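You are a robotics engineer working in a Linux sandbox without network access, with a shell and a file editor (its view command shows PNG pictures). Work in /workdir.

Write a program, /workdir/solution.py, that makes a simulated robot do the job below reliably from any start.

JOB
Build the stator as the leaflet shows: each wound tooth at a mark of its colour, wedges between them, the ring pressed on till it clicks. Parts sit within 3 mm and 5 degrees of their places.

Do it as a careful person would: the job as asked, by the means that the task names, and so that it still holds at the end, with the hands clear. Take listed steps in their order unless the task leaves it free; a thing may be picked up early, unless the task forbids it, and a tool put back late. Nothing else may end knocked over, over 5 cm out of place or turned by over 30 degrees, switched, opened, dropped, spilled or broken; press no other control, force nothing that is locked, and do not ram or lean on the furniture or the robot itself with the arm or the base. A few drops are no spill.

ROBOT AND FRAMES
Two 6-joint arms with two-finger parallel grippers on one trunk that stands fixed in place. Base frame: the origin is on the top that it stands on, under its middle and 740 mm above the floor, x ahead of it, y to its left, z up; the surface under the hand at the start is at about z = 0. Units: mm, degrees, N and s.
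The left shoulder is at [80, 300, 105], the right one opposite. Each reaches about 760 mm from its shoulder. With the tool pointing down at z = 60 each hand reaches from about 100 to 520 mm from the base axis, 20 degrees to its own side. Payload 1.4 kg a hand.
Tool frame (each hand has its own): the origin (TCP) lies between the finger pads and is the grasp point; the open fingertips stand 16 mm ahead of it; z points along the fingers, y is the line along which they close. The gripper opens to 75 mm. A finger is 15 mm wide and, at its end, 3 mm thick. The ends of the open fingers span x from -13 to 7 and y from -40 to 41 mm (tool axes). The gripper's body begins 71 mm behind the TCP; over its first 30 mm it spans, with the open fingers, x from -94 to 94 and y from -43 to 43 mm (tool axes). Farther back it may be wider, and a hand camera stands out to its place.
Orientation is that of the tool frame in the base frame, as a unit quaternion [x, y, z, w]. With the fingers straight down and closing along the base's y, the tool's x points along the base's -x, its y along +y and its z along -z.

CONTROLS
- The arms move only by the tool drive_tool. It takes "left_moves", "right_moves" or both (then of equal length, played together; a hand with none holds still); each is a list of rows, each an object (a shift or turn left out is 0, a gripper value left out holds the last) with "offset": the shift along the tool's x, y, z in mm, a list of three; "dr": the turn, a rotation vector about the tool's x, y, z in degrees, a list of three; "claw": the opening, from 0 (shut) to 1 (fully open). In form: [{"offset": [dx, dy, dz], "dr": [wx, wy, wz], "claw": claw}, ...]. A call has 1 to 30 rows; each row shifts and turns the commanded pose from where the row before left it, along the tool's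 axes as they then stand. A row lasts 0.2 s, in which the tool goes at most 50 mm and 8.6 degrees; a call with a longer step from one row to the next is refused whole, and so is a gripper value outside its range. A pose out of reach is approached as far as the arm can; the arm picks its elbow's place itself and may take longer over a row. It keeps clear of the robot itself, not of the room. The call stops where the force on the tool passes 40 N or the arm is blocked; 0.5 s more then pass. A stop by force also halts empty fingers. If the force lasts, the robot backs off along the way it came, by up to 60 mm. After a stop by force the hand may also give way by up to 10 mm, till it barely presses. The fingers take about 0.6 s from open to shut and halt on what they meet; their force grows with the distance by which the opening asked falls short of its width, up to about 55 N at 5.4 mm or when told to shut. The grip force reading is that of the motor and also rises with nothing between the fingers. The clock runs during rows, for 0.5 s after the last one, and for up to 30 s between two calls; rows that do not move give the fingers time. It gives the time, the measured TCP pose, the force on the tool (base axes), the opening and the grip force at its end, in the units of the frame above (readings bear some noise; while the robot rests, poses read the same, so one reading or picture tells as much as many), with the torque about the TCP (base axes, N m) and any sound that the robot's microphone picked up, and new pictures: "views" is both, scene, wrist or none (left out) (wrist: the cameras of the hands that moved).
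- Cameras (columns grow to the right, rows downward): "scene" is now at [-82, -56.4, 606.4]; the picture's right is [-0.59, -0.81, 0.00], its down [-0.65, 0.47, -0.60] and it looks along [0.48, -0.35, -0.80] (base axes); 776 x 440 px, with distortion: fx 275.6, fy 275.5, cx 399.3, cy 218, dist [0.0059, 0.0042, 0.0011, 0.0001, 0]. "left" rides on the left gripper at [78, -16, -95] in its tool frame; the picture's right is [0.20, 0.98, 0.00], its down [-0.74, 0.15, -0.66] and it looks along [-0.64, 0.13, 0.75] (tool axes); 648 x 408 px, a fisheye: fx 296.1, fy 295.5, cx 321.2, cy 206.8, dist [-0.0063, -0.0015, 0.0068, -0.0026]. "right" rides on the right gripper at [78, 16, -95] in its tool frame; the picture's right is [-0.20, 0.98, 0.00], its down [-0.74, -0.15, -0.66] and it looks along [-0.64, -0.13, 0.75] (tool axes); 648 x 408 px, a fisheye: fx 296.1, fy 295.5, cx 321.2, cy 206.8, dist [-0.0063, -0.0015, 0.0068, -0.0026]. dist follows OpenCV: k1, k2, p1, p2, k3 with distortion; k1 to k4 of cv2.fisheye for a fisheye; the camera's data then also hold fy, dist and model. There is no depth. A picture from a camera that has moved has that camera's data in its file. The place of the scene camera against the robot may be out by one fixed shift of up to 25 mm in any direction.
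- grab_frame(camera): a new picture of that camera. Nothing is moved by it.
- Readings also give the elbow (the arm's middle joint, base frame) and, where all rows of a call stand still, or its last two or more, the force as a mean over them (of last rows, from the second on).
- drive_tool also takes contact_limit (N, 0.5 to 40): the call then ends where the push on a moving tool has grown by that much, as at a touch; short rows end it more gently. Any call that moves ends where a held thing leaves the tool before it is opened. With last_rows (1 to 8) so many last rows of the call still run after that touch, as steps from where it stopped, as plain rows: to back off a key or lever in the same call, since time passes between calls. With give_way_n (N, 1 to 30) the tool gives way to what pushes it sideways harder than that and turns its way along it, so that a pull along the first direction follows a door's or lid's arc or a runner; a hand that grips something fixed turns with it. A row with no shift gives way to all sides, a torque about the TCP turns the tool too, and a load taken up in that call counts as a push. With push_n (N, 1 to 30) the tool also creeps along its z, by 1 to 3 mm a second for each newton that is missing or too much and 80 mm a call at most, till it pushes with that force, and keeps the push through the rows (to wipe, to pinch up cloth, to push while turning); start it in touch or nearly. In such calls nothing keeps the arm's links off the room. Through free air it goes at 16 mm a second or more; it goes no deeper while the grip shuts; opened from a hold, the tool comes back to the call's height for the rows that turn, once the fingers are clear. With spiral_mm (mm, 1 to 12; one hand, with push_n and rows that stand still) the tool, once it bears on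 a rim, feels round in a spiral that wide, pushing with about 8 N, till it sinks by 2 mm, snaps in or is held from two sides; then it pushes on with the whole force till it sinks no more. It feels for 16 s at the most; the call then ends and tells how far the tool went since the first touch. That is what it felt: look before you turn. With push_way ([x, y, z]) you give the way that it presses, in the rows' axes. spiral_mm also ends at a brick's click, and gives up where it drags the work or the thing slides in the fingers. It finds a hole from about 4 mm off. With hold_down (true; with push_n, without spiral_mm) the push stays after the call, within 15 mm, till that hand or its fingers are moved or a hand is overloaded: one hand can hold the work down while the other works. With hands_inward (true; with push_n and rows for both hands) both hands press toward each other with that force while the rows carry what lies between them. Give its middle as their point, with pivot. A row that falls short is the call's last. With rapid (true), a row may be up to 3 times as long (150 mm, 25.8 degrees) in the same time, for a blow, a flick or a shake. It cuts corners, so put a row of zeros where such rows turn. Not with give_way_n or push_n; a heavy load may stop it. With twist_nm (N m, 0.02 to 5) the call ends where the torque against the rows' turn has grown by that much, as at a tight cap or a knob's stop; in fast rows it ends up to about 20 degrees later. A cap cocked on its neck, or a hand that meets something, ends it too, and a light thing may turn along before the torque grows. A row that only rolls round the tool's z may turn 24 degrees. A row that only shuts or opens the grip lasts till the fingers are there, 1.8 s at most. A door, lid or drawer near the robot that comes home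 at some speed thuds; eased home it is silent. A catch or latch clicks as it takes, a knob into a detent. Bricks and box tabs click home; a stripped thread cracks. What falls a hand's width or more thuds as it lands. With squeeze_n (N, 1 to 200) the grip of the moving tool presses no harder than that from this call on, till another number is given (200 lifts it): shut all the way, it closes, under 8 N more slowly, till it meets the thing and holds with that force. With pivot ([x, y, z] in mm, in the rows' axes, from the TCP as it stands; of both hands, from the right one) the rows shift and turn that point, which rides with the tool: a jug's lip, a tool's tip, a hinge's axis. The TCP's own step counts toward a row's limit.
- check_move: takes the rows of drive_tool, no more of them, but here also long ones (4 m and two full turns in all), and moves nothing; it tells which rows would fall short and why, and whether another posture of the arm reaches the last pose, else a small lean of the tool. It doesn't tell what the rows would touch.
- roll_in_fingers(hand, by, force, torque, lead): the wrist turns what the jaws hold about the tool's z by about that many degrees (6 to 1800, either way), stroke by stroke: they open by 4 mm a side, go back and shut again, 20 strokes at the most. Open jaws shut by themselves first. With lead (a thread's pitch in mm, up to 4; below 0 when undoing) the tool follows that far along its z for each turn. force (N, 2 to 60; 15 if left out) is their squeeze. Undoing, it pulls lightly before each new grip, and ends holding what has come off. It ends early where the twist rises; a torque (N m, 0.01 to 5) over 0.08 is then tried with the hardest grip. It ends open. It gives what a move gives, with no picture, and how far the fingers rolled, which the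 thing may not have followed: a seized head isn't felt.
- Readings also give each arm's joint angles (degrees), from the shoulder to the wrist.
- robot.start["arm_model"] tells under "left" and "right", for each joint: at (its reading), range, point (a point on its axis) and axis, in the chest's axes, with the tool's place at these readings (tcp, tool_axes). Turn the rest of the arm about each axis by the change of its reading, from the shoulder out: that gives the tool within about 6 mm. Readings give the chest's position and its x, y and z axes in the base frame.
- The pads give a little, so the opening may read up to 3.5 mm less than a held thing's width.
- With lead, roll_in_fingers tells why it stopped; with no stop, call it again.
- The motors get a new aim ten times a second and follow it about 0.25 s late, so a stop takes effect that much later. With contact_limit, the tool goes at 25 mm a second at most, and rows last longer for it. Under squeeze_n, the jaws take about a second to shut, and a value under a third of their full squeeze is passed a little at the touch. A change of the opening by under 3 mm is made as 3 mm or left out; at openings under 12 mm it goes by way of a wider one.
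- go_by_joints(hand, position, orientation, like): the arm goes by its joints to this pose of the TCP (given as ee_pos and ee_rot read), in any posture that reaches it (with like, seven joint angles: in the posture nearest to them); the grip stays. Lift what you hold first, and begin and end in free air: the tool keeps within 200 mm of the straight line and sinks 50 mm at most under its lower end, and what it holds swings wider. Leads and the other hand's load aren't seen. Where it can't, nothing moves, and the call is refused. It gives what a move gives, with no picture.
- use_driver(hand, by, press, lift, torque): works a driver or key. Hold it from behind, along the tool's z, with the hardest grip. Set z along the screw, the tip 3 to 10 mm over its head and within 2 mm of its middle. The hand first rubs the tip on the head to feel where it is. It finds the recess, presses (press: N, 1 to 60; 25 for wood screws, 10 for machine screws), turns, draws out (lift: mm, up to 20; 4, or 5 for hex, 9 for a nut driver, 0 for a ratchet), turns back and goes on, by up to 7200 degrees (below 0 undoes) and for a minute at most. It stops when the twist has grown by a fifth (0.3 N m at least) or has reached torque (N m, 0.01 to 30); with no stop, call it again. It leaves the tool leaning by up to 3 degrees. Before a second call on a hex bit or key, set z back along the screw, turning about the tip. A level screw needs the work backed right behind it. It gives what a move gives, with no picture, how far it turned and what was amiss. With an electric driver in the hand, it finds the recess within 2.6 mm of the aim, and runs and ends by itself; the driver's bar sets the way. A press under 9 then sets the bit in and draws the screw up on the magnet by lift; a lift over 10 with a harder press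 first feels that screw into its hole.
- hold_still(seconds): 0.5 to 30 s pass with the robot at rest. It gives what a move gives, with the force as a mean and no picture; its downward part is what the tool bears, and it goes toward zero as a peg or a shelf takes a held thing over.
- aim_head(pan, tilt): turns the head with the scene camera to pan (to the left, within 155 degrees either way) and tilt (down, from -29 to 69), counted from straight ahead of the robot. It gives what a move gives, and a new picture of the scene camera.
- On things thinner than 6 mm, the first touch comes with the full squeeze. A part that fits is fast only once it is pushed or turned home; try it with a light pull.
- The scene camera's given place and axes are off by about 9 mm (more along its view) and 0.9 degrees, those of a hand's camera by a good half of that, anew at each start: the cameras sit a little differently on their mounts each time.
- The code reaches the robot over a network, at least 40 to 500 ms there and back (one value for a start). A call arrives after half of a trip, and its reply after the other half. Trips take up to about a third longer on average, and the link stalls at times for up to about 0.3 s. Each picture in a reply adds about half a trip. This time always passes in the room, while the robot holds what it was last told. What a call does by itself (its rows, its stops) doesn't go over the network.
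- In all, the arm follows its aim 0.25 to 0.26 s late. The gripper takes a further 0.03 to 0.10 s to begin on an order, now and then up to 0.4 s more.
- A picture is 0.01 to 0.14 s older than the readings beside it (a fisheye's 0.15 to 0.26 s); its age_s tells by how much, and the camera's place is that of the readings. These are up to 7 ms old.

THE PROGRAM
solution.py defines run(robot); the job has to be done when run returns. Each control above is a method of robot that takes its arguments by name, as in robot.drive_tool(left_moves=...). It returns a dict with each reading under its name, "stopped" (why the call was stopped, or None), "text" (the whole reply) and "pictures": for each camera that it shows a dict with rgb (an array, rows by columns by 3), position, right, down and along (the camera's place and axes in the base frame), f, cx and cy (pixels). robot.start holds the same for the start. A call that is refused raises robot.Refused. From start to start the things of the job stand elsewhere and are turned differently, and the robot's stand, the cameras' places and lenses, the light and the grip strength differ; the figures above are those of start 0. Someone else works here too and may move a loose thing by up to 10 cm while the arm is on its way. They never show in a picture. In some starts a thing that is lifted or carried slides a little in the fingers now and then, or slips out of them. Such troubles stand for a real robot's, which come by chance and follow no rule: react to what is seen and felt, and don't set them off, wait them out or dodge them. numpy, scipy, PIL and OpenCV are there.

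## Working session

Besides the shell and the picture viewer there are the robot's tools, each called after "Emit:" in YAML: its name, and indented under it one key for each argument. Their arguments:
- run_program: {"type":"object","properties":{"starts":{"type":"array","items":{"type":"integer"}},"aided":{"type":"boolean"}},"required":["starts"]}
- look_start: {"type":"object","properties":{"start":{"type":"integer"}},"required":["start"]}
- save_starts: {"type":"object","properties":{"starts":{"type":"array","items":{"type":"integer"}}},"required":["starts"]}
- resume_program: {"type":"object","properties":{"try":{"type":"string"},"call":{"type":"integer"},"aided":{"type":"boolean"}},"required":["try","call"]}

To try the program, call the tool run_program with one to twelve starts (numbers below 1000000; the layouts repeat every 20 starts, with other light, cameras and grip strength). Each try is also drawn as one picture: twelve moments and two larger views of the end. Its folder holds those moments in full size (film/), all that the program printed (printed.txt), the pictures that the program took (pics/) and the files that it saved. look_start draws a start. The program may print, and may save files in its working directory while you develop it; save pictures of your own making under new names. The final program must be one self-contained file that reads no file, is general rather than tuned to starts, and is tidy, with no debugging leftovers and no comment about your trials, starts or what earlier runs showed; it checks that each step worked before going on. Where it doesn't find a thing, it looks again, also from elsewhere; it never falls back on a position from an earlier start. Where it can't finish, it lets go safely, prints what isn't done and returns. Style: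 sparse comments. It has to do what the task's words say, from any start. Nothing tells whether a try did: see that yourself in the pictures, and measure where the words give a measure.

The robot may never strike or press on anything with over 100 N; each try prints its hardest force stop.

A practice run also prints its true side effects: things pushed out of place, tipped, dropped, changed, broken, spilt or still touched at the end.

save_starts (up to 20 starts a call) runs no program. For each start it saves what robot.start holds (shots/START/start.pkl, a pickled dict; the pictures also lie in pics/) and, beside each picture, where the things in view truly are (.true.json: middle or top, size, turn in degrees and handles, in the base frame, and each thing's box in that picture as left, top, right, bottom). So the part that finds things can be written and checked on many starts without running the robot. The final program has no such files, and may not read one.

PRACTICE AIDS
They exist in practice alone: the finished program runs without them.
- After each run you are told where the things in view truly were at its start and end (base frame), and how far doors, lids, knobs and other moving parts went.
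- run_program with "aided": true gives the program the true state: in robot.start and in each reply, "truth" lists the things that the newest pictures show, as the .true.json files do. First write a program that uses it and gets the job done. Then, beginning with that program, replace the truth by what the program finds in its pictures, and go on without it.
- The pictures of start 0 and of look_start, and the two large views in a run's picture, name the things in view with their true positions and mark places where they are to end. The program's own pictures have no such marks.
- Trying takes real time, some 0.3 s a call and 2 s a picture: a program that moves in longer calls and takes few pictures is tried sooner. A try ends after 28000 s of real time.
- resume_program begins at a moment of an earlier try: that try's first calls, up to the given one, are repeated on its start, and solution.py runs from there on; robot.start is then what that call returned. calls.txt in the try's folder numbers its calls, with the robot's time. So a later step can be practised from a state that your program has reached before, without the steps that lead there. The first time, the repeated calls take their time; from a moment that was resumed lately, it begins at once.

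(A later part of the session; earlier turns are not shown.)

```bash
cd /workdir; cat src/a_geom.py src/b_shapes.py
```

```text
"""Builds the stator: nine wound teeth, nine wedges between them, and the ring on top.

Units are mm, degrees and N. Poses are 4x4 matrices.
"""
import heapq
import itertools

import cv2
import numpy as np
from scipy.optimize import linear_sum_assignment
from scipy.spatial import ConvexHull, distance_matrix
from scipy.spatial.transform import Rotation


class Trouble(Exception):
    """A step did not work."""


# ---------------------------------------------------------------- poses

def shift(x=0.0, y=0.0, z=0.0):
    M = np.eye(4)
    M[:3, 3] = x, y, z
    return M


def turn(axis, angle):
    i, j = {'x': (1, 2), 'y': (2, 0), 'z': (0, 1)}[axis]
    M = np.eye(4)
    M[i, i] = M[j, j] = np.cos(np.radians(angle))
    M[j, i] = np.sin(np.radians(angle))
    M[i, j] = -M[j, i]
    return M


def inv(M):
    N = np.eye(4)
    N[:3, :3] = M[:3, :3].T
    N[:3, 3] = -M[:3, 3] @ M[:3, :3]
    return N


def to_vector(M):
    return np.r_[M[:3, 3], Rotation.from_matrix(M[:3, :3]).as_rotvec(degrees=True)]


def from_vector(v):
    M = shift(*v[:3])
    M[:3, :3] = Rotation.from_rotvec(v[3:], degrees=True).as_matrix()
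    return M


def apply(M, points):
    return np.asarray(points) @ M[:3, :3].T + M[:3, 3]


def unit(v):
    return v / (np.linalg.norm(v, axis=-1, keepdims=True) + 1e-12)


def bearing(v):
    return np.degrees(np.arctan2(v[1], v[0]))


def tilt(M):
    return np.degrees(np.arccos(np.clip(M[2, 2], -1, 1)))


def apart(A, B):
    return np.linalg.norm(A[:2, 3] - B[:2, 3])


def twist(A, B):
    return np.degrees(np.arccos(np.clip((np.sum(A[:3, :3] * B[:3, :3]) - 1) / 2, -1, 1)))


# ---------------------------------------------------------------- kinematics
# Joints: yaw, shoulder, elbow, pitch, side, roll.

DOWN = turn('y', 180)
BASE = {'left': np.array([60.0, 300, 105]), 'right': np.array([60.0, -300, 105])}
LOWEST = np.array([-145, -85, 32, -85, -85, -116.0])
HIGHEST = np.array([145, 115, 170, 86.8, 85, 116.0])
WRIST_TO_TOOL = shift(-44.05, 0, -166.3) @ DOWN


def links(hand, q):
    """The poses of forearm, wrist and tool."""
    forearm = shift(*BASE[hand]) @ turn('z', q[0]) @ shift(20) @ turn('y', q[1]) @ shift(z=264) @ turn('y', q[2] - 90)
    wrist = forearm @ shift(245, 0, 60) @ turn('y', q[3] - 90) @ shift(z=-74)
    return forearm, wrist, wrist @ turn('x', q[4]) @ turn('z', q[5]) @ WRIST_TO_TOOL


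def forward(hand, q):
    return links(hand, q)[-1]


def bulk(hand, q):
    """The middles of balls, 50 mm in radius, that cover the arm from the elbow on."""
    middles = ([(0, 0, 0), (50, 0, 50), (115, 0, 60), (180, 0, 60), (245, 0, 60)], [(0, 0, 0), (45, 0, 0), (90, 0, 0)],
               [(-44, 0, -130), (-60, 0, -86), (0, 0, -86), (70, 0, -100)])
    return np.vstack([apply(M, points) for M, points in zip(links(hand, q), middles)])


def inverse(hand, M):
    W = M @ inv(WRIST_TO_TOOL)
    c = W[:3, 3] - BASE[hand]
    yaw = bearing(c)
    N = turn('z', -yaw) @ W
    pitch = np.arctan2(N[0, 2], N[2, 2])
    r, z = np.hypot(c[0], c[1]) + 74 * np.sin(pitch) - 20, c[2] + 74 * np.cos(pitch)
    upper, fore = 264, np.hypot(245, 60)
    span = np.clip(np.hypot(r, z), 20, upper + fore - 0.01)
    shoulder = 90 - bearing((r, z)) - np.degrees(np.arccos((upper ** 2 + span ** 2 - fore ** 2) / (2 * upper * span)))
    elbow = 180 + bearing((245, 60)) - np.degrees(np.arccos((upper ** 2 + fore ** 2 - span ** 2) / (2 * upper * fore)))
    return np.array([yaw, shoulder, elbow, np.degrees(pitch) + 180 - shoulder - elbow,
                     -np.degrees(np.arcsin(np.clip(N[1, 2], -1, 1))), bearing((N[1, 1], N[1, 0]))])


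# ---------------------------------------------------------------- shapes

NONE, RED, YELLOW, BLUE, CREAM, WOOD, COPPER, STEEL, MAT, DARK, HAND = range(11)
COLOURS = (RED, YELLOW, BLUE)


class Shape:
    """Convex solids, each of one material. The outlines of the key materials are sought in pictures."""

    def __init__(self, solids, keys=()):
        self.keys, self.first, planes, points, tangents = keys, [], [], [], []
        for corners, _ in solids:
            hull = ConvexHull(corners)
            self.first.append(len(planes))
            planes += list(np.unique(hull.equations.round(4), axis=0))
            for i, neighbours in enumerate(hull.neighbors):
                for k, j in enumerate(neighbours):
                    if j > i and hull.equations[i, :3] @ hull.equations[j, :3] < 0.9995:
                        a, b = corners[np.delete(hull.simplices[i], k)]
                        n = int(np.linalg.norm(b - a) / 2 + 0.6)
                        points += [a + (b - a) * (t + 0.5) / n for t in range(n)]
                        tangents += [unit(b - a)] * n
        self.planes, self.points, self.tangents = np.float32(planes), np.array(points), np.array(tangents)
        self.materials = np.array([material for _, material in solids])
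        self.corners = np.vstack([corners for corners, _ in solids])
        self.middle = (self.corners.min(0) + self.corners.max(0)) / 2
        self.radius = np.linalg.norm(self.corners - self.middle, axis=1).max()

    def distance(self, points, most):
        """Roughly how far the nearest of the points lies outside."""
        points = points[np.linalg.norm(points - self.middle, axis=1) < self.radius + most]
        if not len(points):
            return most
        return np.maximum.reduceat(points @ self.planes[:, :3].T + self.planes[:, 3], self.first, 1).min()


def cast(rays, bodies):
    """Depth and material of what each ray from the origin meets first."""
    depth, material = np.full(len(rays), np.inf), np.full(len(rays), NONE)
    for shape, M in bodies:
        c = apply(M, shape.middle)
        i = np.flatnonzero(c @ c - np.maximum(rays @ c, 0) ** 2 < shape.radius ** 2)
        if not len(i):
            continue
        slope = np.float32(rays[i] @ M[:3, :3]) @ shape.planes[:, :3].T
        slope[slope == 0] = 1e-9
        t = -(shape.planes[:, :3] @ np.float32(inv(M)[:3, 3]) + shape.planes[:, 3]) / slope
        enter = np.maximum.reduceat(np.where(slope < 0, t, 0), shape.first, 1)
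        enter[enter >= np.minimum.reduceat(np.where(slope > 0, t, np.inf), shape.first, 1)] = np.inf
        nearer = enter.min(1) < depth[i]
        depth[i[nearer]], material[i[nearer]] = enter.min(1)[nearer], shape.materials[enter.argmin(1)[nearer]]
    return depth, material


def box(*spans):
    return np.array(list(itertools.product(*spans)), float)


def taper(xs, halves, zs):
    return np.vstack([box([x], (-w, w), zs) for x, w in zip(xs, halves)])


def rounded(x, half, zs, ry, rz):
    arc = np.linspace(0, np.pi / 2, 4)
    return np.array([[x, side * (half + ry * (np.cos(t) - 1)), z + up * rz * (np.sin(t) - 1)]
                     for side in (-1, 1) for z, up in zip(zs, (-1, 1)) for t in arc])


def arc(radius, angles, zs):
    return np.array([[radius * np.cos(a), radius * np.sin(a), z] for a in np.radians(angles) for z in zs])


def tooth_shape(colour):
    """Origin in the middle of the foot, the dovetail toward +x."""
    def flange(xs, half):
        return np.vstack([rounded(x, half, (0, 68), 3.8, 3.8) for x in xs])
    winding = np.vstack([rounded(-12.6, 12.7, (0.6, 67.4), 5.7, 9), rounded(7.5, 17.6, (0.6, 67.4), 10.6, 9)])
    steel = (13.4, 54.6)
    return Shape([(flange((-14.5, -12.6), 13.35), colour), (flange((7.5, 9.5), 18.2), colour),
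                  (box((-12.6, 7.5), (-7, 7), (0, 68)), colour), (winding, COPPER),
                  (taper((-18.3, -14.5), (13.9, 8.1), steel), STEEL), (box((9.5, 10.9), (-6.8, 6.8), steel), STEEL),
                  (taper((10.9, 19.5), (3.8, 7), steel), STEEL)], (colour,))


def housing_shape():
    """Origin on the table, a red slot toward +x."""
    solids = [(arc(102.4, range(0, 360, 5), (0, 8.8)), STEEL)]
    for k in range(9):
        wall = np.vstack([arc(85.4, range(-20, 21, 5), (8.8, RIM)), box([69.4], (-25.3, 25.3), (8.8, RIM))])
        for corners, material in ((wall, STEEL), (box((79, 85), (-7, 7), (RIM - 0.1, RIM + 0.1)), COLOURS[k % 3]),
                                  (box((88.1, 100.3), (-9, 9), (8.7, 8.9)), COLOURS[k % 3])):
            solids.append((apply(turn('z', 40 * k), corners), material))
    return Shape(solids, COLOURS)


def fingers_shape(opening, material=HAND):
    levels = [((-8.5, 3.6), (-0.07, 2.8), 16), ((-31.8, 3.5), (0.7, 7.7), -10.8), ((-63.1, 3.7), (3.07, 21.7), -45)]
    solids = []
    for side in (-1, 1):
        cuts = [box(xs, [side * (opening / 2 + y) for y in ys], [z]) for xs, ys, z in levels]
        solids += [(np.vstack(pair), material) for pair in zip(cuts, cuts[1:])]
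    return Shape(solids, (material,))


RIM = 62.4
HOUSING = housing_shape()
# Origin in the middle of the foot, the thick edge toward +x.
WEDGE = Shape([(np.vstack([taper((-12.3, 12.3), (2.2, 5.1), (4.1, 73.9)), taper((-10.4, 10.5), (1.5, 3.9), (0, 78))]), CREAM)],
              (CREAM,))
# Origin in the middle of the lower edge; it leans back toward +x.
LEAFLET = Shape([(apply(turn('y', 30), box((0, 10), (-235, 235), (0, 300))), NONE)])
RACK = Shape([(box((-78, 78), (-58, 58), (0, 27.7)), WOOD)], (WOOD,))
POCKETS = [shift(52 * i, 40 * j, 6) for i in (-1, 0, 1) for j in (-1, 0, 1)]
RING = Shape([(np.vstack([arc(r, (a, a + 9), zs) for r in radii]), DARK)
              for radii, zs in (((73.3, 89.4), (7.5, 15)), ((86, 89.4), (0, 7.5))) for a in range(0, 360, 9)], (DARK,))


class Kind:
    """A sort of part.

    grips: frame (y along the closing line, z toward the part's top), width, cost, whether it can seat the part
    rests: the ways it can rest on the table; twins: the turns that leave it the same
    nose: the point that enters its seat first; mouth: the height at which it does
    swing: how far the fingers may lean along their pads and still seat it
    """

    def __init__(self, name, shape, grips, rests, twins=(), span=360, sight=0, nose=(0, 0, 0), mouth=RIM, swing=35):
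        self.name, self.shape, self.grips, self.rests, self.twins = name, shape, grips, rests, [np.eye(4), *twins]
        self.span, self.sight, self.nose, self.mouth, self.swing = span, sight, np.array(nose, float), mouth, swing
        self.crown = np.array([3, 0, shape.corners[:, 2].max()])


class Part:
    def __init__(self, kind, pose, pocket=None):
        self.kind, self.pose, self.pocket = kind, pose, pocket

    @property
    def middle(self):
        return apply(self.pose, self.kind.shape.middle)

    def overlaps(self, other):
        """Whether two findings are likely of one part."""
        return np.linalg.norm(self.middle - other.middle) < (40 if self.kind is other.kind else 26)


def lying(shape, angle):
    M = turn('y', 90) @ turn('z', -angle) @ shift(*-shape.middle)
    return shift(z=-apply(M, shape.corners)[:, 2].min()) @ M


def tooth_kind(name, colour):
    shape = tooth_shape(colour)
    grips = [(shift(0.6, 0, 41) @ turn('z', 90), 38, 0, True), (shift(2, 0, 44), 35, 6, False)]
    grips += [(turn('z', 90 + angle) @ shift(0, 1.8, 41), 42, 10, False) for angle in (-42, 42)]
    rests = [np.eye(4)] + [lying(shape, angle) for angle in (99, 180, 42, 0)]
    return Kind(name, shape, grips, rests, [shift(z=68) @ turn('x', 180)], sight=50, nose=(15, 0, 13.4))


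TEETH = [tooth_kind('red tooth', RED), tooth_kind('yellow tooth', YELLOW), tooth_kind('blue tooth', BLUE)]
WEDGES = Kind('wedge', WEDGE, [(shift(0, 0, 60) @ turn('z', 90), 24.6, 0, True), (shift(0, 0, 60), 8, 3, True)],
              [lying(WEDGE, 97), np.eye(4), lying(WEDGE, 0)], [shift(z=78) @ turn('x', 180)], sight=6, mouth=76, swing=70)
RINGS = Kind('ring', RING, [(shift(81.3, 0, 12) @ turn('z', 90), 16, 0, True)], [np.eye(4)],
             [turn('z', angle) for angle in range(40, 360, 40)], span=1, swing=15)
```

```bash
cd /workdir; cat src/d_arm.py
```

```text
# ---------------------------------------------------------------- arms

PLAY = np.array([0.27, 0.68, 0.5, 0.42, 0.42, 0.38])  # how far friction makes each joint trail its command
STIFFNESS = np.array([80, 80, 80, 10, 10, 10.0])  # N m per radian
PARKED = np.array([0, -25, 60, 83, 0, 0.0])
LOOKOUT = np.array([-12, 80, 84, 0.0])
CLEAR = 97  # nothing on the table stands higher
TIP = np.array([-2.5, 0, 16])  # between the fingertips


def tool_pose(reply, hand):
    M = shift(*reply[hand + '_ee_pos'])
    M[:3, :3] = Rotation.from_quat(reply[hand + '_ee_rot']).as_matrix()
    return M


def still(count):
    return [{'offset': [0, 0, 0]} for _ in range(count)]


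def hand_points(opening):
    """Points on the fingers and the gripper's body, in the tool frame."""
    points = []
    for z in (16, 11, 5, -2, -11, -19, -27, -36, -45, -58):
        back, inner, outer = (np.interp(-z, (-16, 10.8, 45, 71), values)
                              for values in ((-8.5, -31.8, -63.1, -87), (0, 0.7, 3.1, 5), (2.8, 7.7, 21.7, 24)))
        ys = [side * (opening / 2 + y) for side in (-1, 1) for y in (inner, outer)]
        points.append(box(np.linspace(back, 3.6, 5), ys, [z]))
    return np.vstack(points + [box(np.linspace(-94, 94, 11), np.linspace(-43, 43, 5), (-71, -101))])


class Arm:
    """Moves one hand in true coordinates: the joints' readings plus their estimated offsets."""

    def __init__(self, robot, hand):
        self.robot, self.hand, self.base = robot, hand, BASE[hand]
        self.offsets, self.lag = np.zeros(6), np.zeros(6)
        self.mount = inv(tool_pose(robot.start, hand)) @ camera_pose(robot.start['pictures'][hand])
        self.heard = ''
        self.read(robot.start)
        self.parked = self.aloft = False
        self.held = self.hold = None  # the part in the fingers, and its pose in the tool frame
        self.span, self.steepest = 0, 87.4

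    def read(self, reply):
        self.reply, self.q = reply, inverse(self.hand, tool_pose(reply, self.hand))
        self.width = reply[self.hand + '_width']
        self.heard += str(reply.get('heard') or '')

    @property
    def pose(self):
        return self.pose_at(self.q)

    def pose_at(self, q):
        return forward(self.hand, q + self.offsets)

    def allows(self, q):
        return (LOWEST < q).all() and (q < HIGHEST).all() and q[3] < self.steepest - 60 / (q[2] - 13.8)

    def solve(self, M):
        """The joint readings that put the tool at M, or None."""
        q = inverse(self.hand, M) - self.offsets
        return q if self.allows(q) else None

    def leaning(self, M, most=45, pivot=None):
        """M, leant outward about the pivot as little as brings it in reach, or None."""
        if self.solve(M) is not None:
            return M
        wrist = (M @ inv(WRIST_TO_TOOL))[:3, 3] - self.base
        frame = shift(*(M[:3, 3] if pivot is None else pivot)) @ turn('z', bearing(wrist))
        outward = np.clip((230 - np.hypot(*wrist[:2])) / 20, 0, 3)  # near the base, leaning alone gains no height

        def leant(angle):
            return frame @ shift(outward * angle) @ turn('y', -angle) @ inv(frame) @ M

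        for angle in (*range(4, most, 4), most):
            if self.solve(leant(angle)) is not None:
                for step in (2, 1, 0.5, 0.25):
                    if angle > step and self.solve(leant(angle - step)) is not None:
                        angle -= step
                return leant(angle)
        return None

    def joints(self, M, pivot=None):
        roll = inverse(self.hand, M)[5] - self.offsets[5]
        excess = np.sign(roll) * np.clip(abs(roll) - HIGHEST[5] + 0.5, 0, 4)
        M = self.leaning(M @ turn('z', 1.5 * excess), pivot=pivot)
        if M is None:
            raise Trouble('a pose is out of reach')
        return self.solve(M)

    def bend(self, q, force):
        """How far the commands must lead the soft joints for the fingertips to press straight down."""
        levers = [apply(self.pose_at(q + axis), TIP)[2] - apply(self.pose_at(q), TIP)[2] for axis in np.eye(6)]
        return -np.degrees(force * np.degrees(levers) / 1000 / STIFFNESS)

    def lowest(self, M, load=None):
        """The lowest point of the fingers and their load, with the tool at M."""
        if load is None:
            load = apply(self.hold, self.held.kind.shape.corners) if self.held else np.zeros((0, 3))
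        points = apply(M, np.vstack([hand_points(self.width), load]))
        return points[points[:, 2].argmin()]

    def line(self, start, end, pivot=None):
        """Joint readings along a straight line; pivot is in the tool frame."""
        change = to_vector(inv(start) @ end)
        n = int(np.linalg.norm(change[:3]) / 20) + 1
        poses = [start @ from_vector(change * (k + 1) / n) for k in range(n)]
        return [self.joints(M, None if pivot is None else apply(M, pivot)) for M in poses]

    def climb(self, M, load=None):
        """The way up from M to where the hand clears everything, and away from the arm's own base."""
        low = self.lowest(M, load)
        path = self.line(M, shift(z=CLEAR - low[2]) @ M, apply(inv(M), low)) if low[2] < CLEAR - 8 else []
        top = self.pose_at(path[-1]) if path else M
        out = (top[:3, 3] - self.base) * [1, 1, 0]
        if np.linalg.norm(out) < 190:
            path.append(self.joints(shift(*unit(out) * 210 - out) @ top))
        return path

    def route(self, M):
        """Up, across and down to M."""
        down = [*self.climb(M)[::-1], self.joints(M)]
        if self.aloft:
            return [np.r_[down[0][0], PARKED[1:5], (self.q[5] + down[0][5]) / 2], *down]
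        up = [self.q, *self.climb(self.pose)]
        if abs(up[-1][0] - down[0][0]) > 30:  # an arc would swing wide
            middle = self.pose_at((up[-1] + down[0]) / 2)
            out = (self.pose_at(up[-1])[:2, 3] + self.pose_at(down[0])[:2, 3]) / 2 - self.base[:2]
            middle[:2, 3] = self.base[:2] + unit(out) * max(np.linalg.norm(out), 240)
            if self.leaning(middle) is not None:
                up.append(self.joints(middle))
        return up[1:] + self.across(up[-1], down[0]) + down

    def across(self, start, end):
        """Stations between two postures, wherever the hand or its load would dip."""
        poses = [self.pose_at(start + (end - start) * share) for share in (0.2, 0.4, 0.6, 0.8)]
        lows = [self.lowest(M) for M in poses]
        if min(low[2] for low in lows) > CLEAR - 10:
            return []
        return [self.joints(shift(z=max(0, CLEAR - low[2])) @ M, low) for M, low in zip(poses, lows)]

    def rows(self, path, speed=45, swing=8.3):
        """Rows along a path of joint readings, each led by the play of the joints that move."""
        rows, q, lag, way = [], self.q, self.lag, np.zeros(6)
        for goal in path:
            moving = np.abs(goal - q) > 0.03
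            start, way = q + lag, np.where(moving, np.sign(goal - q), way)
            q, lag = goal, np.where(moving, PLAY * way, np.clip(lag, -PLAY, PLAY))
            for n in itertools.count(1):
                poses = [forward(self.hand, start + (q + lag - start) * k / n) for k in range(n + 1)]
                steps = np.array([to_vector(inv(A) @ B) for A, B in zip(poses, poses[1:])])
                if (np.linalg.norm(steps.reshape(n, 2, 3), axis=2) < [speed, swing]).all():
                    break
            rows += [{'offset': step[:3].tolist(), 'dr': step[3:].tolist()} for step in steps]
        return rows, q + lag, way

    def possible(self, path):
        """Whether the robot's own body leaves the path free."""
        reply = self.robot.check_move(**{self.hand + '_moves': self.rows(path, 250, 60)[0][:30]})
        note('check', reply['text'][:150])
        return 'fall short' not in reply['text']

    def drive(self, rows, **options):
        try:
            self.read(self.robot.drive_tool(**{self.hand + '_moves': rows}, **options))
        except self.robot.Refused as refusal:
            raise Trouble(f'a move was refused: {refusal}') from refusal
        if self.held and self.width < self.span - 6:
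            name, self.held = self.held.kind.name, None
            raise Trouble(f'the {name} has slipped out')
        return not self.reply['stopped'] and 'out of reach' not in self.reply['text']

    def move(self, path, opening=None, speed=45, **options):
        self.parked = self.aloft = False
        for _ in range(3):
            rows, aim, way = self.rows(path, speed)
            if opening is not None:
                rows[0]['claw'] = opening / 75
            before = path[-2] if len(path) > 1 else self.q
            done = all(self.drive(rows[k:k + 30], **options) for k in range(0, len(rows), 30))
            followed = way * (self.q - before) > 0.05
            free = np.where(followed, PLAY * way, np.clip(aim - self.q, -PLAY, PLAY))
            self.lag = (aim - self.q if self.bears() else free) * done
            if 'joint 4 at its end' not in self.reply['text']:
                break
            self.lag[3] = np.clip(88.3 - self.q[3], 1, 3)  # the command has run ahead of the wrist
            self.steepest = max(self.steepest - 0.5, 85.4)
            path = path[np.linalg.norm(np.array(path) - self.q, axis=1).argmin():]
        return done

    def travel(self, M, opening=None):
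        for _ in range(2):
            if self.move(self.route(M), opening):
                return
        raise Trouble('the way is blocked')

    def slide(self, M, speed=25, pivot=None, **options):
        return self.move(self.line(self.pose, M, pivot), speed=speed, **options)

    def settle(self, M, point=(0, 0, 0), within=1.0, height=3.0):
        """Works against the joints' friction until a point of the tool is where it would be at M.

        Returns whether the tool hangs free."""
        for _ in range(6):
            miss, q = apply(M, point) - apply(self.pose, point), self.joints(M, apply(M, point))
            if self.bears():
                break
            if np.hypot(*miss[:2]) > 3 or abs(miss[2]) > height or twist(self.pose, self.pose_at(q)) > 1.2:
                done = self.move([np.where(np.abs(q - self.q) > 0.15, q, self.q)])
            elif np.hypot(*miss[:2]) > within:  # yaw and elbow stick least
                axes = np.eye(6)[[0, 2]]
                J = np.array([apply(self.pose_at(self.q + axis), point) - apply(self.pose, point) for axis in axes])
                done = self.move([self.q + 0.8 * np.linalg.solve(J[:, :2].T, miss[:2]) @ axes])
            else:
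                break
            if not done:
                break
        note('settled', _, apply(self.pose, point) - apply(M, point), self.reply[self.hand + '_ft_force'])
        return not self.bears()

    def bears(self):
        """Whether the tool presses down or sideways by more than the joints' friction accounts for."""
        x, y, z = self.reply[self.hand + '_ft_force']
        return max(z, np.hypot(x, y) - 4) > 6 + 1000 / np.linalg.norm(self.pose[:2, 3] - self.base[:2])

    def feel_table(self, M):
        """Goes down past M till the fingertips touch; returns how much higher than reckoned the table lies."""
        self.slide(M, 15)
        press([self], [self.joints(shift(z=-self.lowest(M)[2] - 4) @ M)], 4)
        height = self.lowest(self.pose)[2]
        note('table', height, self.reply[self.hand + '_ft_force'])
        if height > 9:
            raise Trouble('a finger has landed on something')
        return height

    def rise(self):
        for _ in range(3):
            try:
                path = self.climb(self.pose)
            except Trouble:  # a joint is at its end
                path = [np.clip(self.q - (0, 6, 0, 0, 0, 0), LOWEST + 3, HIGHEST - 3)]
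            if path:
                self.move(path)

    def withdraw(self, q):
        """Goes to a high posture, drawing back before it turns."""
        for _ in range(2):
            if not self.aloft:
                self.rise()
            self.aloft = self.move([q] if self.aloft else [np.r_[self.q[0], PARKED[1:5], self.q[5] / 2], q])
            if self.aloft:
                return
        raise Trouble(f'the {self.hand} arm cannot withdraw')

    def park(self):
        if not self.parked:
            self.withdraw(PARKED)
            self.parked = True

    def grip(self, opening, **options):
        self.drive([{'offset': [0, 0, 0], 'claw': min(1.0, opening / 75)}], **options)

    def look(self):
        picture = self.robot.grab_frame(camera=self.hand)['pictures'][self.hand]
        return View(picture, self.pose @ self.mount, [(fingers_shape(self.width), inv(self.mount))])

    def learn_mount(self):
        """Finds the fingers in the hand's own pictures."""
        sights = []
        for opening in (15, 41, 75):
            self.grip(opening)
            picture = self.robot.grab_frame(camera=self.hand)['pictures'][self.hand]
            sights.append((View(picture, np.eye(4)), fingers_shape(self.width, DARK)))
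        fit = Fit(sights, inv(self.mount), (5, 5, 5, 0.4, 0.4, 0.4), reaches=(16, 12, 8, 5, 3, 2))
        if fit.score > 0.3:
            self.mount = inv(fit.pose)
        return fit.score > 0.3


def press(arms, postures, force):
    """Presses down with the fingertips, which bear on the work in these postures."""
    plans = [arm.rows([q + arm.bend(q, force)], 6, 2) for arm, q in zip(arms, postures)]
    count = max(len(plan[0]) for plan in plans) + 2
    reply = arms[0].robot.drive_tool(**{arm.hand + '_moves': (plan[0] + still(count))[:count] for arm, plan in zip(arms, plans)})
    for arm, plan in zip(arms, plans):
        arm.read(reply)
        arm.lag = np.zeros(6) if reply['stopped'] else plan[1] - arm.q
    return reply


class Frame:
    """A running estimate of both arms' joint offsets and of the housing's place."""

    def __init__(self, arms, housing):
        self.arms = arms
        self.state = np.r_[np.zeros(12), housing[:2, 3], bearing(housing[:, 0])]
        self.covariance = np.diag(np.square([1.5] * 12 + [15, 15, 1.5]))

    def housing(self, state=None):
        x, y, yaw = (self.state if state is None else state)[12:]
        return shift(x, y) @ turn('z', yaw)

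    def learn(self, arm, view, fit):
        seen, first = arm.mount @ inv(view.camera) @ fit.pose, 6 * self.arms.index(arm)

        def error(state):
            return to_vector(inv(self.housing(state)) @ forward(arm.hand, arm.q + state[first:first + 6]) @ seen)

        miss = error(self.state)
        J = np.stack([error(self.state + d / 100) - miss for d in np.eye(15)], 1) * 100
        noise = 9 * np.linalg.inv(fit.information) + np.diag(np.square([1.5] * 3 + [0.3] * 3))
        gain = self.covariance @ J.T @ np.linalg.inv(J @ self.covariance @ J.T + noise)
        self.state = self.state - gain @ miss
        self.covariance = self.covariance - gain @ J @ self.covariance
        for k, each in enumerate(self.arms):
            each.offsets = self.state[6 * k:6 * k + 6]
```

```bash
cd /workdir; cat src/c_vision.py src/e_find.py
```

```text
# ---------------------------------------------------------------- pictures

def camera_pose(picture):
    M = shift(*picture['position'])
    u, _, v = np.linalg.svd(np.array([picture[axis] for axis in ('right', 'down', 'along')]).T)
    M[:3, :3] = u @ v
    return M


def ramp(x, width):
    return np.float32(np.clip(0.5 + x / width, 0, 1))


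def sample(image, uv):
    uv = np.float32(uv)
    return cv2.remap(image, uv[..., 0].copy(), uv[..., 1].copy(), cv2.INTER_LINEAR)


class View:
    """A picture, its camera's pose, and for each material a map of where it shows."""

    def __init__(self, picture, camera, blockers=()):
        self.lens, self.camera, self.blockers = picture, camera, list(blockers)
        self.rgb = np.float32(picture['rgb'])
        smooth = cv2.GaussianBlur(self.rgb, (0, 0), 0.7)
        log, value = np.log(smooth + 6), smooth.max(2)
        a, b = log[..., 0] - log[..., 1], log[..., 2] - log[..., 1]
        green = (a < -0.08) & (a > -0.45) & (b < -0.03) & (b > -0.45) & (value > 40)
        if green.sum() > 500:  # the mat tells the colour cast
            a, b = a - np.median(a[green]) - 0.18, b - np.median(b[green]) - 0.16
        lit = ramp(value - 22, 14)
        self.maps = {
            RED: ramp(a - 0.45, 0.25) * ramp(b + 0.08 + 0.3 * a, 0.2) * lit,
            YELLOW: ramp(-b - 0.62, 0.3) * ramp(0.05 - a - 0.3 * b, 0.2) * lit,
            BLUE: ramp(b - a - 0.4, 0.3) * ramp(b - 0.12, 0.15) * lit,
            COPPER: ramp(a - 0.3, 0.2) * ramp(-b - 0.08 - 0.3 * a, 0.2) * ramp(a + 0.3 * b - 0.05, 0.2),
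            CREAM: (ramp(-b - 0.15, 0.1) * ramp(b + 0.62, 0.2) * ramp(a + 0.07, 0.08) * ramp(0.18 - a, 0.1)
                    * ramp(value - 55, 30)),
            WOOD: ramp(a - 0.18, 0.1) * ramp(0.6 - a, 0.2) * ramp(-b - 0.2, 0.1),
            MAT: ramp(-a - 0.09, 0.1) * ramp(-b - 0.06, 0.1) * lit,
            STEEL: ramp(0.14 - np.hypot(a, b), 0.12)}
        self.maps[DARK] = self.maps[STEEL] * ramp(125 - value, 50)

    def project(self, points):
        """Pixels of points in the camera's frame."""
        k, (x, y, z) = self.lens['dist'], np.moveaxis(points, -1, 0)
        if self.lens['model'] == 'fisheye':
            r = np.hypot(x, y) + 1e-9
            t = np.arctan2(r, z)
            scale = t * np.polyval([*k[::-1], 1], t * t) / r
            u, v = x * scale, y * scale
        else:
            x, y = x / np.maximum(z, 1e-6), y / np.maximum(z, 1e-6)
            r2 = x * x + y * y
            scale = np.polyval([k[4], k[1], k[0], 1], r2)
            u = x * scale + 2 * k[2] * x * y + k[3] * (r2 + 2 * x * x)
            v = y * scale + 2 * k[3] * x * y + k[2] * (r2 + 2 * y * y)
        return np.stack([self.lens['f'] * u + self.lens['cx'], self.lens['fy'] * v + self.lens['cy']], -1)

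    def pixels(self, points):
        return self.project(apply(inv(self.camera), points))

    def inside(self, uv, margin=4):
        height, width = self.rgb.shape[:2]
        u, v = uv[..., 0], uv[..., 1]
        ok = (u > margin) & (u < width - 1 - margin) & (v > margin) & (v < height - 1 - margin)
        if self.lens['model'] == 'fisheye':
            ok &= np.hypot(u - self.lens['cx'], v - self.lens['cy']) < 315 - margin
        return ok

    def overhead(self, points, z, image):
        """An image as it looks from above, at the ground points, if all it shows lay at height z."""
        uv = self.pixels(np.dstack([points, np.full(points.shape[:2], z)]))
        return sample(image, np.where(self.inside(uv, 0)[..., None], uv, -9))

    def bodies(self, others):
        return [(shape, inv(self.camera) @ M) for shape, M in others] + self.blockers

    def outline(self, shape, M, others):
        """The shape's visible edge points that border a key material, with the materials on both sides."""
        M = inv(self.camera) @ M
        points, bodies = apply(M, shape.points), [(shape, M)] + self.bodies(others)
        distance, rays = np.linalg.norm(points, axis=1), unit(points)
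        across = np.cross(rays, shape.tangents @ M[:3, :3].T)
        i = np.flatnonzero(self.inside(self.project(points)) & (np.linalg.norm(across, axis=1) > 0.25))
        across = unit(across)

        def beside(px):
            pairs = np.vstack([rays[i] + across[i] * side * px / self.lens['f'] for side in (-1, 1)])
            return (x.reshape(2, -1) for x in cast(unit(pairs), bodies))

        depth, near = beside(0.15)
        key = np.isin(near, shape.keys) & (np.abs(depth - distance[i]) < 1)
        ok = (near[0] != near[1]) & key.any(0) & (depth.min(0) > distance[i] - 1) & (near != HAND).all(0)
        i, near, key = i[ok], near[:, ok], key[:, ok]
        _, far = beside(2)
        ok = ((far == near) | (~key & (far != near[::-1]) & (far != HAND))).all(0)
        i, near, first = i[ok], near[:, ok], key[0, ok]
        outward = across[i] * np.where(first, 1, -1)[:, None] @ M[:3, :3]
        return i, outward, np.where(first, near[0], near[1]), np.where(first, near[1], near[0])

    def edges(self, shape, M, others, reach):
        """For each outline point: the edge found within reach pixels, its normal and a weight."""
        i, outward, inner, outer = self.outline(shape, M, others)
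        if not len(i):
            return np.zeros((0, 3)), np.zeros((0, 2)), np.zeros((0, 2)), np.zeros(0)
        points = shape.points[i]
        uv = self.pixels(apply(M, points))
        along = unit(self.pixels(apply(M, points + 0.1 * shape.tangents[i])) - uv)
        normal = along[:, ::-1] * [1, -1]
        normal *= np.sign(((self.pixels(apply(M, points + 0.1 * outward)) - uv) * normal).sum(1))[:, None]
        steps = np.arange(-2 * reach - 7, 2 * reach + 8) / 2
        lines = uv[:, None] + steps[:, None] * normal[:, None]

        def profile(image, k):
            return sum(sample(image, lines[k] + side * along[k, None]) for side in (-1, 0, 1)) / 3

        def fall(materials):
            values = np.zeros(lines.shape[:2], np.float32)
            for material in set(materials) & set(self.maps):
                values[materials == material] = profile(self.maps[material], materials == material)
            return cv2.filter2D(values, -1, np.float32([[1, 1, 1, 0.5, 0, -0.5, -1, -1, -1]]) / 3.5)

        step, rows = fall(inner), np.arange(len(i))
        merit = step * (1 - 0.5 * fall(np.where(outer == NONE, MAT, outer))) * np.exp(-0.35 * (steps / reach) ** 2)
        j = merit[:, 7:-7].argmax(1) + 7
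        weight = np.clip(2.5 * step[rows, j] - 0.4, 0, 1) * self.inside(lines[rows, j], 2)
        colours = profile(self.rgb, rows)[rows[:, None], j[:, None] + np.arange(-6, 7)]
        level = (colours * (colours[:, 1:4].mean(1) - colours[:, -4:-1].mean(1))[:, None]).sum(2)
        slope = level[:, :-2] - level[:, 2:]
        k = slope[:, 1:-1].argmax(1) + 1
        a, b, c = slope[rows, k - 1], slope[rows, k], slope[rows, k + 1]
        found = steps[j] + (k - 5 + np.clip(0.5 * (a - c) / np.minimum(a - 2 * b + c, -1e-6), -0.5, 0.5)) / 2
        return points, uv + found[:, None] * normal, normal, weight


class Fit:
    """The pose that lays a shape's outline on the edges in one or more views.

    sights: pairs of view and shape; spread: how far the guess may be off, in the shape's axes.
    """

    def __init__(self, sights, guess, spread, others=(), reaches=(8, 5, 3, 2)):
        prior = np.diag(1 / np.square(spread, dtype=float))
        self.pose, self.score, self.count, self.information = guess, 0, 0, prior
        for reach in reaches:
            found = [(view, *view.edges(shape, self.pose, others, reach)) for view, shape in sights]
            weight = np.concatenate([edge[-1] for edge in found])
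            if len(weight) < 8:
                return
            points = np.vstack([edge[1] for edge in found])
            for k in range(1, 5):
                error = self.errors(found, self.pose)
                pull = np.stack([self.errors(found, self.pose @ shift(*d / 100)) - error for d in np.eye(3)], 1) * 100
                J, scale = np.c_[pull, np.radians(np.cross(points, pull))], max(0.5, 0.6 * reach / k)
                w = weight / (1 + (error / scale) ** 2) / max(1, scale) ** 2
                self.information = J.T @ (J * w[:, None]) + prior
                step = np.linalg.solve(self.information, J.T @ (w * error) + prior @ to_vector(inv(guess) @ self.pose))
                self.pose = self.pose @ from_vector(-step)
        self.count = (weight * (np.abs(self.errors(found, self.pose)) < 1)).sum()
        self.score = self.count / len(weight)

    @staticmethod
    def errors(found, M):
        return np.concatenate([((view.pixels(apply(M, points)) - uv) * normal).sum(1)
                               for view, points, uv, normal, _ in found])


# ---------------------------------------------------------------- finding things

CELL = 3.0
GROUND = np.dstack(np.meshgrid(np.arange(-150, 850, CELL), np.arange(-850, 850, CELL), indexing='ij'))


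def match(view, shape, guesses, radius, others=()):
    """Slides each guess over the table to where the shape explains the picture best. Best first."""
    to_camera = inv(view.camera)
    centre = apply(to_camera @ guesses[0], shape.middle)
    distance, right = np.linalg.norm(centre), unit(np.cross([0, 1, 0], centre))
    step = max(shape.radius / 26, 0.7 * distance / view.lens['f'])
    n, slack = int(1.1 * shape.radius / step) + 2, int(radius / step)
    grid = np.arange(-n - slack, n + slack + 1)[:, None] * step
    rays = unit(centre + (grid * right)[None] + (grid * np.cross(unit(centre), right))[:, None])
    uv = view.project(rays)
    seen = view.inside(uv, 0) & (cast(rays.reshape(-1, 3), view.bodies(others))[0] > distance).reshape(uv.shape[:2])
    maps = {material: sample(image, uv) for material, image in view.maps.items()}
    maps[STEEL] = 0.4 - sum(maps[material] for material in (*COLOURS, COPPER))
    evidence = {m: np.float32(seen * (maps[m] - 0.6 * maps[MAT] - 0.2)) for m in set(shape.materials)}
    window = rays[slack:slack + 2 * n + 1, slack:slack + 2 * n + 1].reshape(-1, 3)
    results = []
    for guess in guesses:
        labels = cast(window, [(shape, to_camera @ guess)])[1].reshape(2 * n + 1, -1)
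        score = sum(cv2.matchTemplate(evidence[m], np.float32(labels == m), cv2.TM_CCORR) for m in evidence)
        i, j = np.unravel_index(score.argmax(), score.shape)
        ray, middle = view.camera[:3, :3] @ rays[i + n, j + n], apply(guess, shape.middle)
        spot = view.camera[:3, 3] + ray * (middle[2] - view.camera[2, 3]) / ray[2]
        results.append((score[i, j], score[i, j] / (labels != NONE).sum(), shift(*spot - middle) @ guess))
    return [result[1:] for result in sorted(results, key=lambda result: -result[0])]


def turned(spot, rest, step, span):
    return [shift(*spot[:2]) @ turn('z', yaw) @ rest for yaw in range(0, span, step)]


def peaks(image, least, gap):
    image = image.copy()
    while image.max() > least:
        spot = GROUND[np.unravel_index(image.argmax(), image.shape)]
        yield spot
        image[disc(spot, gap)] = 0


def disc(spot, radius):
    return np.linalg.norm(GROUND - spot[:2], axis=2) < radius


def blur(image, size):
    return cv2.GaussianBlur(image, (0, 0), size / CELL)


def find_housing(view, others=()):
    """By the pattern of its coloured marks."""
    layers = []
    for radius, z in ((82, RIM), (94, 8.8)):
        maps = [cv2.dilate(view.overhead(GROUND, z, view.maps[colour]), np.ones((3, 3))) for colour in COLOURS]
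        layers.append((radius, [np.pad(2 * blur(m, 3) - blur(m, 14) * 2, 40) for m in maps]))
    best = -np.inf, None
    for yaw in range(0, 120, 3):
        score = np.zeros(GROUND.shape[:2], np.float32)
        for (radius, maps), k in itertools.product(layers, range(9)):
            i, j = np.round(40 + arc(radius / CELL, [yaw + 40 * k], [0])[0, :2]).astype(int)
            score += maps[k % 3][i:i + score.shape[0], j:j + score.shape[1]]
        if score.max() > best[0]:
            best = score.max(), shift(*GROUND[np.unravel_index(score.argmax(), score.shape)]) @ turn('z', yaw)
    return Fit([(view, HOUSING)], best[1], (20, 20, 20, 3, 3, 5), others, (10, 6, 4, 3, 2))


def find_mat(view):
    """The part of the ground that the mat covers, as a mask."""
    seen = cv2.morphologyEx(np.uint8(view.overhead(GROUND, 0, view.maps[MAT]) > 0.5), cv2.MORPH_OPEN, np.ones((7, 7)))
    _, labels, sizes, _ = cv2.connectedComponentsWithStats(seen)
    large = seen * (sizes[:, cv2.CC_STAT_AREA] > 2500)[labels]
    if not large.any():
        raise Trouble('the mat is not in sight')
    hull = cv2.fillConvexPoly(np.zeros(seen.shape, np.uint8), cv2.convexHull(cv2.findNonZero(large)), 1)
    return (cv2.erode(hull, np.ones((15, 15))) > 0) & (GROUND[..., 0] > 0)


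def find_leaflet(view, mat):
    """By the lower edge of the largest white patch."""
    value = view.rgb.max(2)
    paper = view.maps[STEEL] * (value > 1.25 * np.median(value[view.maps[MAT] > 0.5]))
    seen = np.uint8(blur(view.overhead(GROUND, 0, paper), 6) * mat * (GROUND[..., 0] > 150) > 0.5)
    _, labels, sizes, _ = cv2.connectedComponentsWithStats(seen)
    if not seen.any():
        return None
    patch = GROUND[labels == 1 + sizes[1:, cv2.CC_STAT_AREA].argmax()]
    corners = cv2.approxPolyDP(cv2.convexHull(np.float32(patch)), 10, True)[:, 0]
    edges = [shift(*(a + b) / 2) @ turn('z', bearing(b - a) - 90)
             for a, b in zip(corners, np.roll(corners, 1, 0)) if np.linalg.norm(b - a) > 200]
    return min(edges, key=lambda M: np.linalg.norm(M[:2, 3]), default=None)


def resting(kind, M):
    """How far a part that rests on the table may be off its guessed pose, in its own axes."""
    up = np.abs(M[2, :3]) > 0.8
    return np.r_[np.where(up, 4, 10), np.where(up, 0.05 if kind is RINGS else 12, 2)]


def locate(view, kind, spot, radius, others):
    """The likeliest pose of a loose part near a spot, and how well it explains the picture."""
    sharp = view.lens['model'] == 'fisheye'
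    best = -1, None
    for rest in kind.rests:
        guesses = match(view, kind.shape, turned(spot, rest, 15, kind.span), radius, others)
        if guesses[0][0] < best[0] - 0.1 or guesses[0][0] < 0.08:
            continue
        opposite = [g for g in guesses if g[1][:3, 0] @ guesses[0][1][:3, 0] < 0]
        for _, guess in guesses[:1] + opposite[:1]:
            spread, reaches = resting(kind, guess) * (1 if sharp else 0.5), (8, 5, 3, 2) if sharp else (3, 2)
            fit = Fit([(view, kind.shape)], guess, spread, others, reaches)
            worth = match(view, kind.shape, [fit.pose], 0, others)[0][0] * (0.6 + 0.5 * fit.score)
            if worth > best[0]:
                best = worth, shift(*fit.pose[:2, 3]) if kind is RINGS else fit.pose
        if best[0] > 0.33:
            break
    return best


def likely_spots(view, kind, region):
    if kind is WEDGES:  # the leaflet and the floor have their colour too
        region = region & (blur(view.overhead(GROUND, 0, view.maps[MAT]), 30) > 0.4)
    if kind is not RINGS:
        return peaks(blur(view.overhead(GROUND, kind.sight, view.maps[kind.shape.keys[0]]), 10) * region, 0.08, 45)
    distance = np.hypot(*np.meshgrid(*[np.arange(-36, 37) * CELL] * 2))

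    def share(material, inner, outer):
        kernel = np.float32((distance > inner) & (distance < outer))
        return cv2.filter2D(view.overhead(GROUND, 10, view.maps[material]), -1, kernel / kernel.sum())

    return peaks(share(DARK, 75, 88) * share(MAT, 40, 66) * region, 0.6, 100)


def find_loose(view, kinds, region, others):
    """The loose parts in a region of the ground."""
    found = [(*locate(view, kind, spot, 30, others), kind)
             for kind in kinds for spot in itertools.islice(likely_spots(view, kind, region), 12 if kind is WEDGES else 6)]
    parts = []
    for worth, M, kind in sorted(found, key=lambda each: -each[0]):
        if M is not None and (kind is RINGS or worth > (0.28 if np.linalg.norm((M - view.camera)[:3, 3]) < 330 else 0.17)):
            part = Part(kind, M)
            if not any(part.overlaps(other) for other in parts):
                parts.append(part)
    return parts


def rack_shape(pockets, yaw=0):
    wedges = [(apply(pocket @ turn('z', yaw), WEDGE.corners), CREAM) for pocket in pockets]
    return Shape([(RACK.corners, WOOD)] + wedges, (WOOD, CREAM))


def find_rack(view, pockets, region, others):
    kind = Kind('rack', rack_shape(pockets), [], [np.eye(4)])
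    wood = blur(view.overhead(GROUND, 25, view.maps[WOOD]) * region, 30) * (blur(np.float32(region), 40) > 0.7)
    spots = itertools.islice(peaks(wood, 0.15, 120), 3)
    worth, M = max([locate(view, kind, spot, 40, others) for spot in spots] + [(0, None)], key=lambda each: each[0])
    return M if worth > 0.2 else None
```

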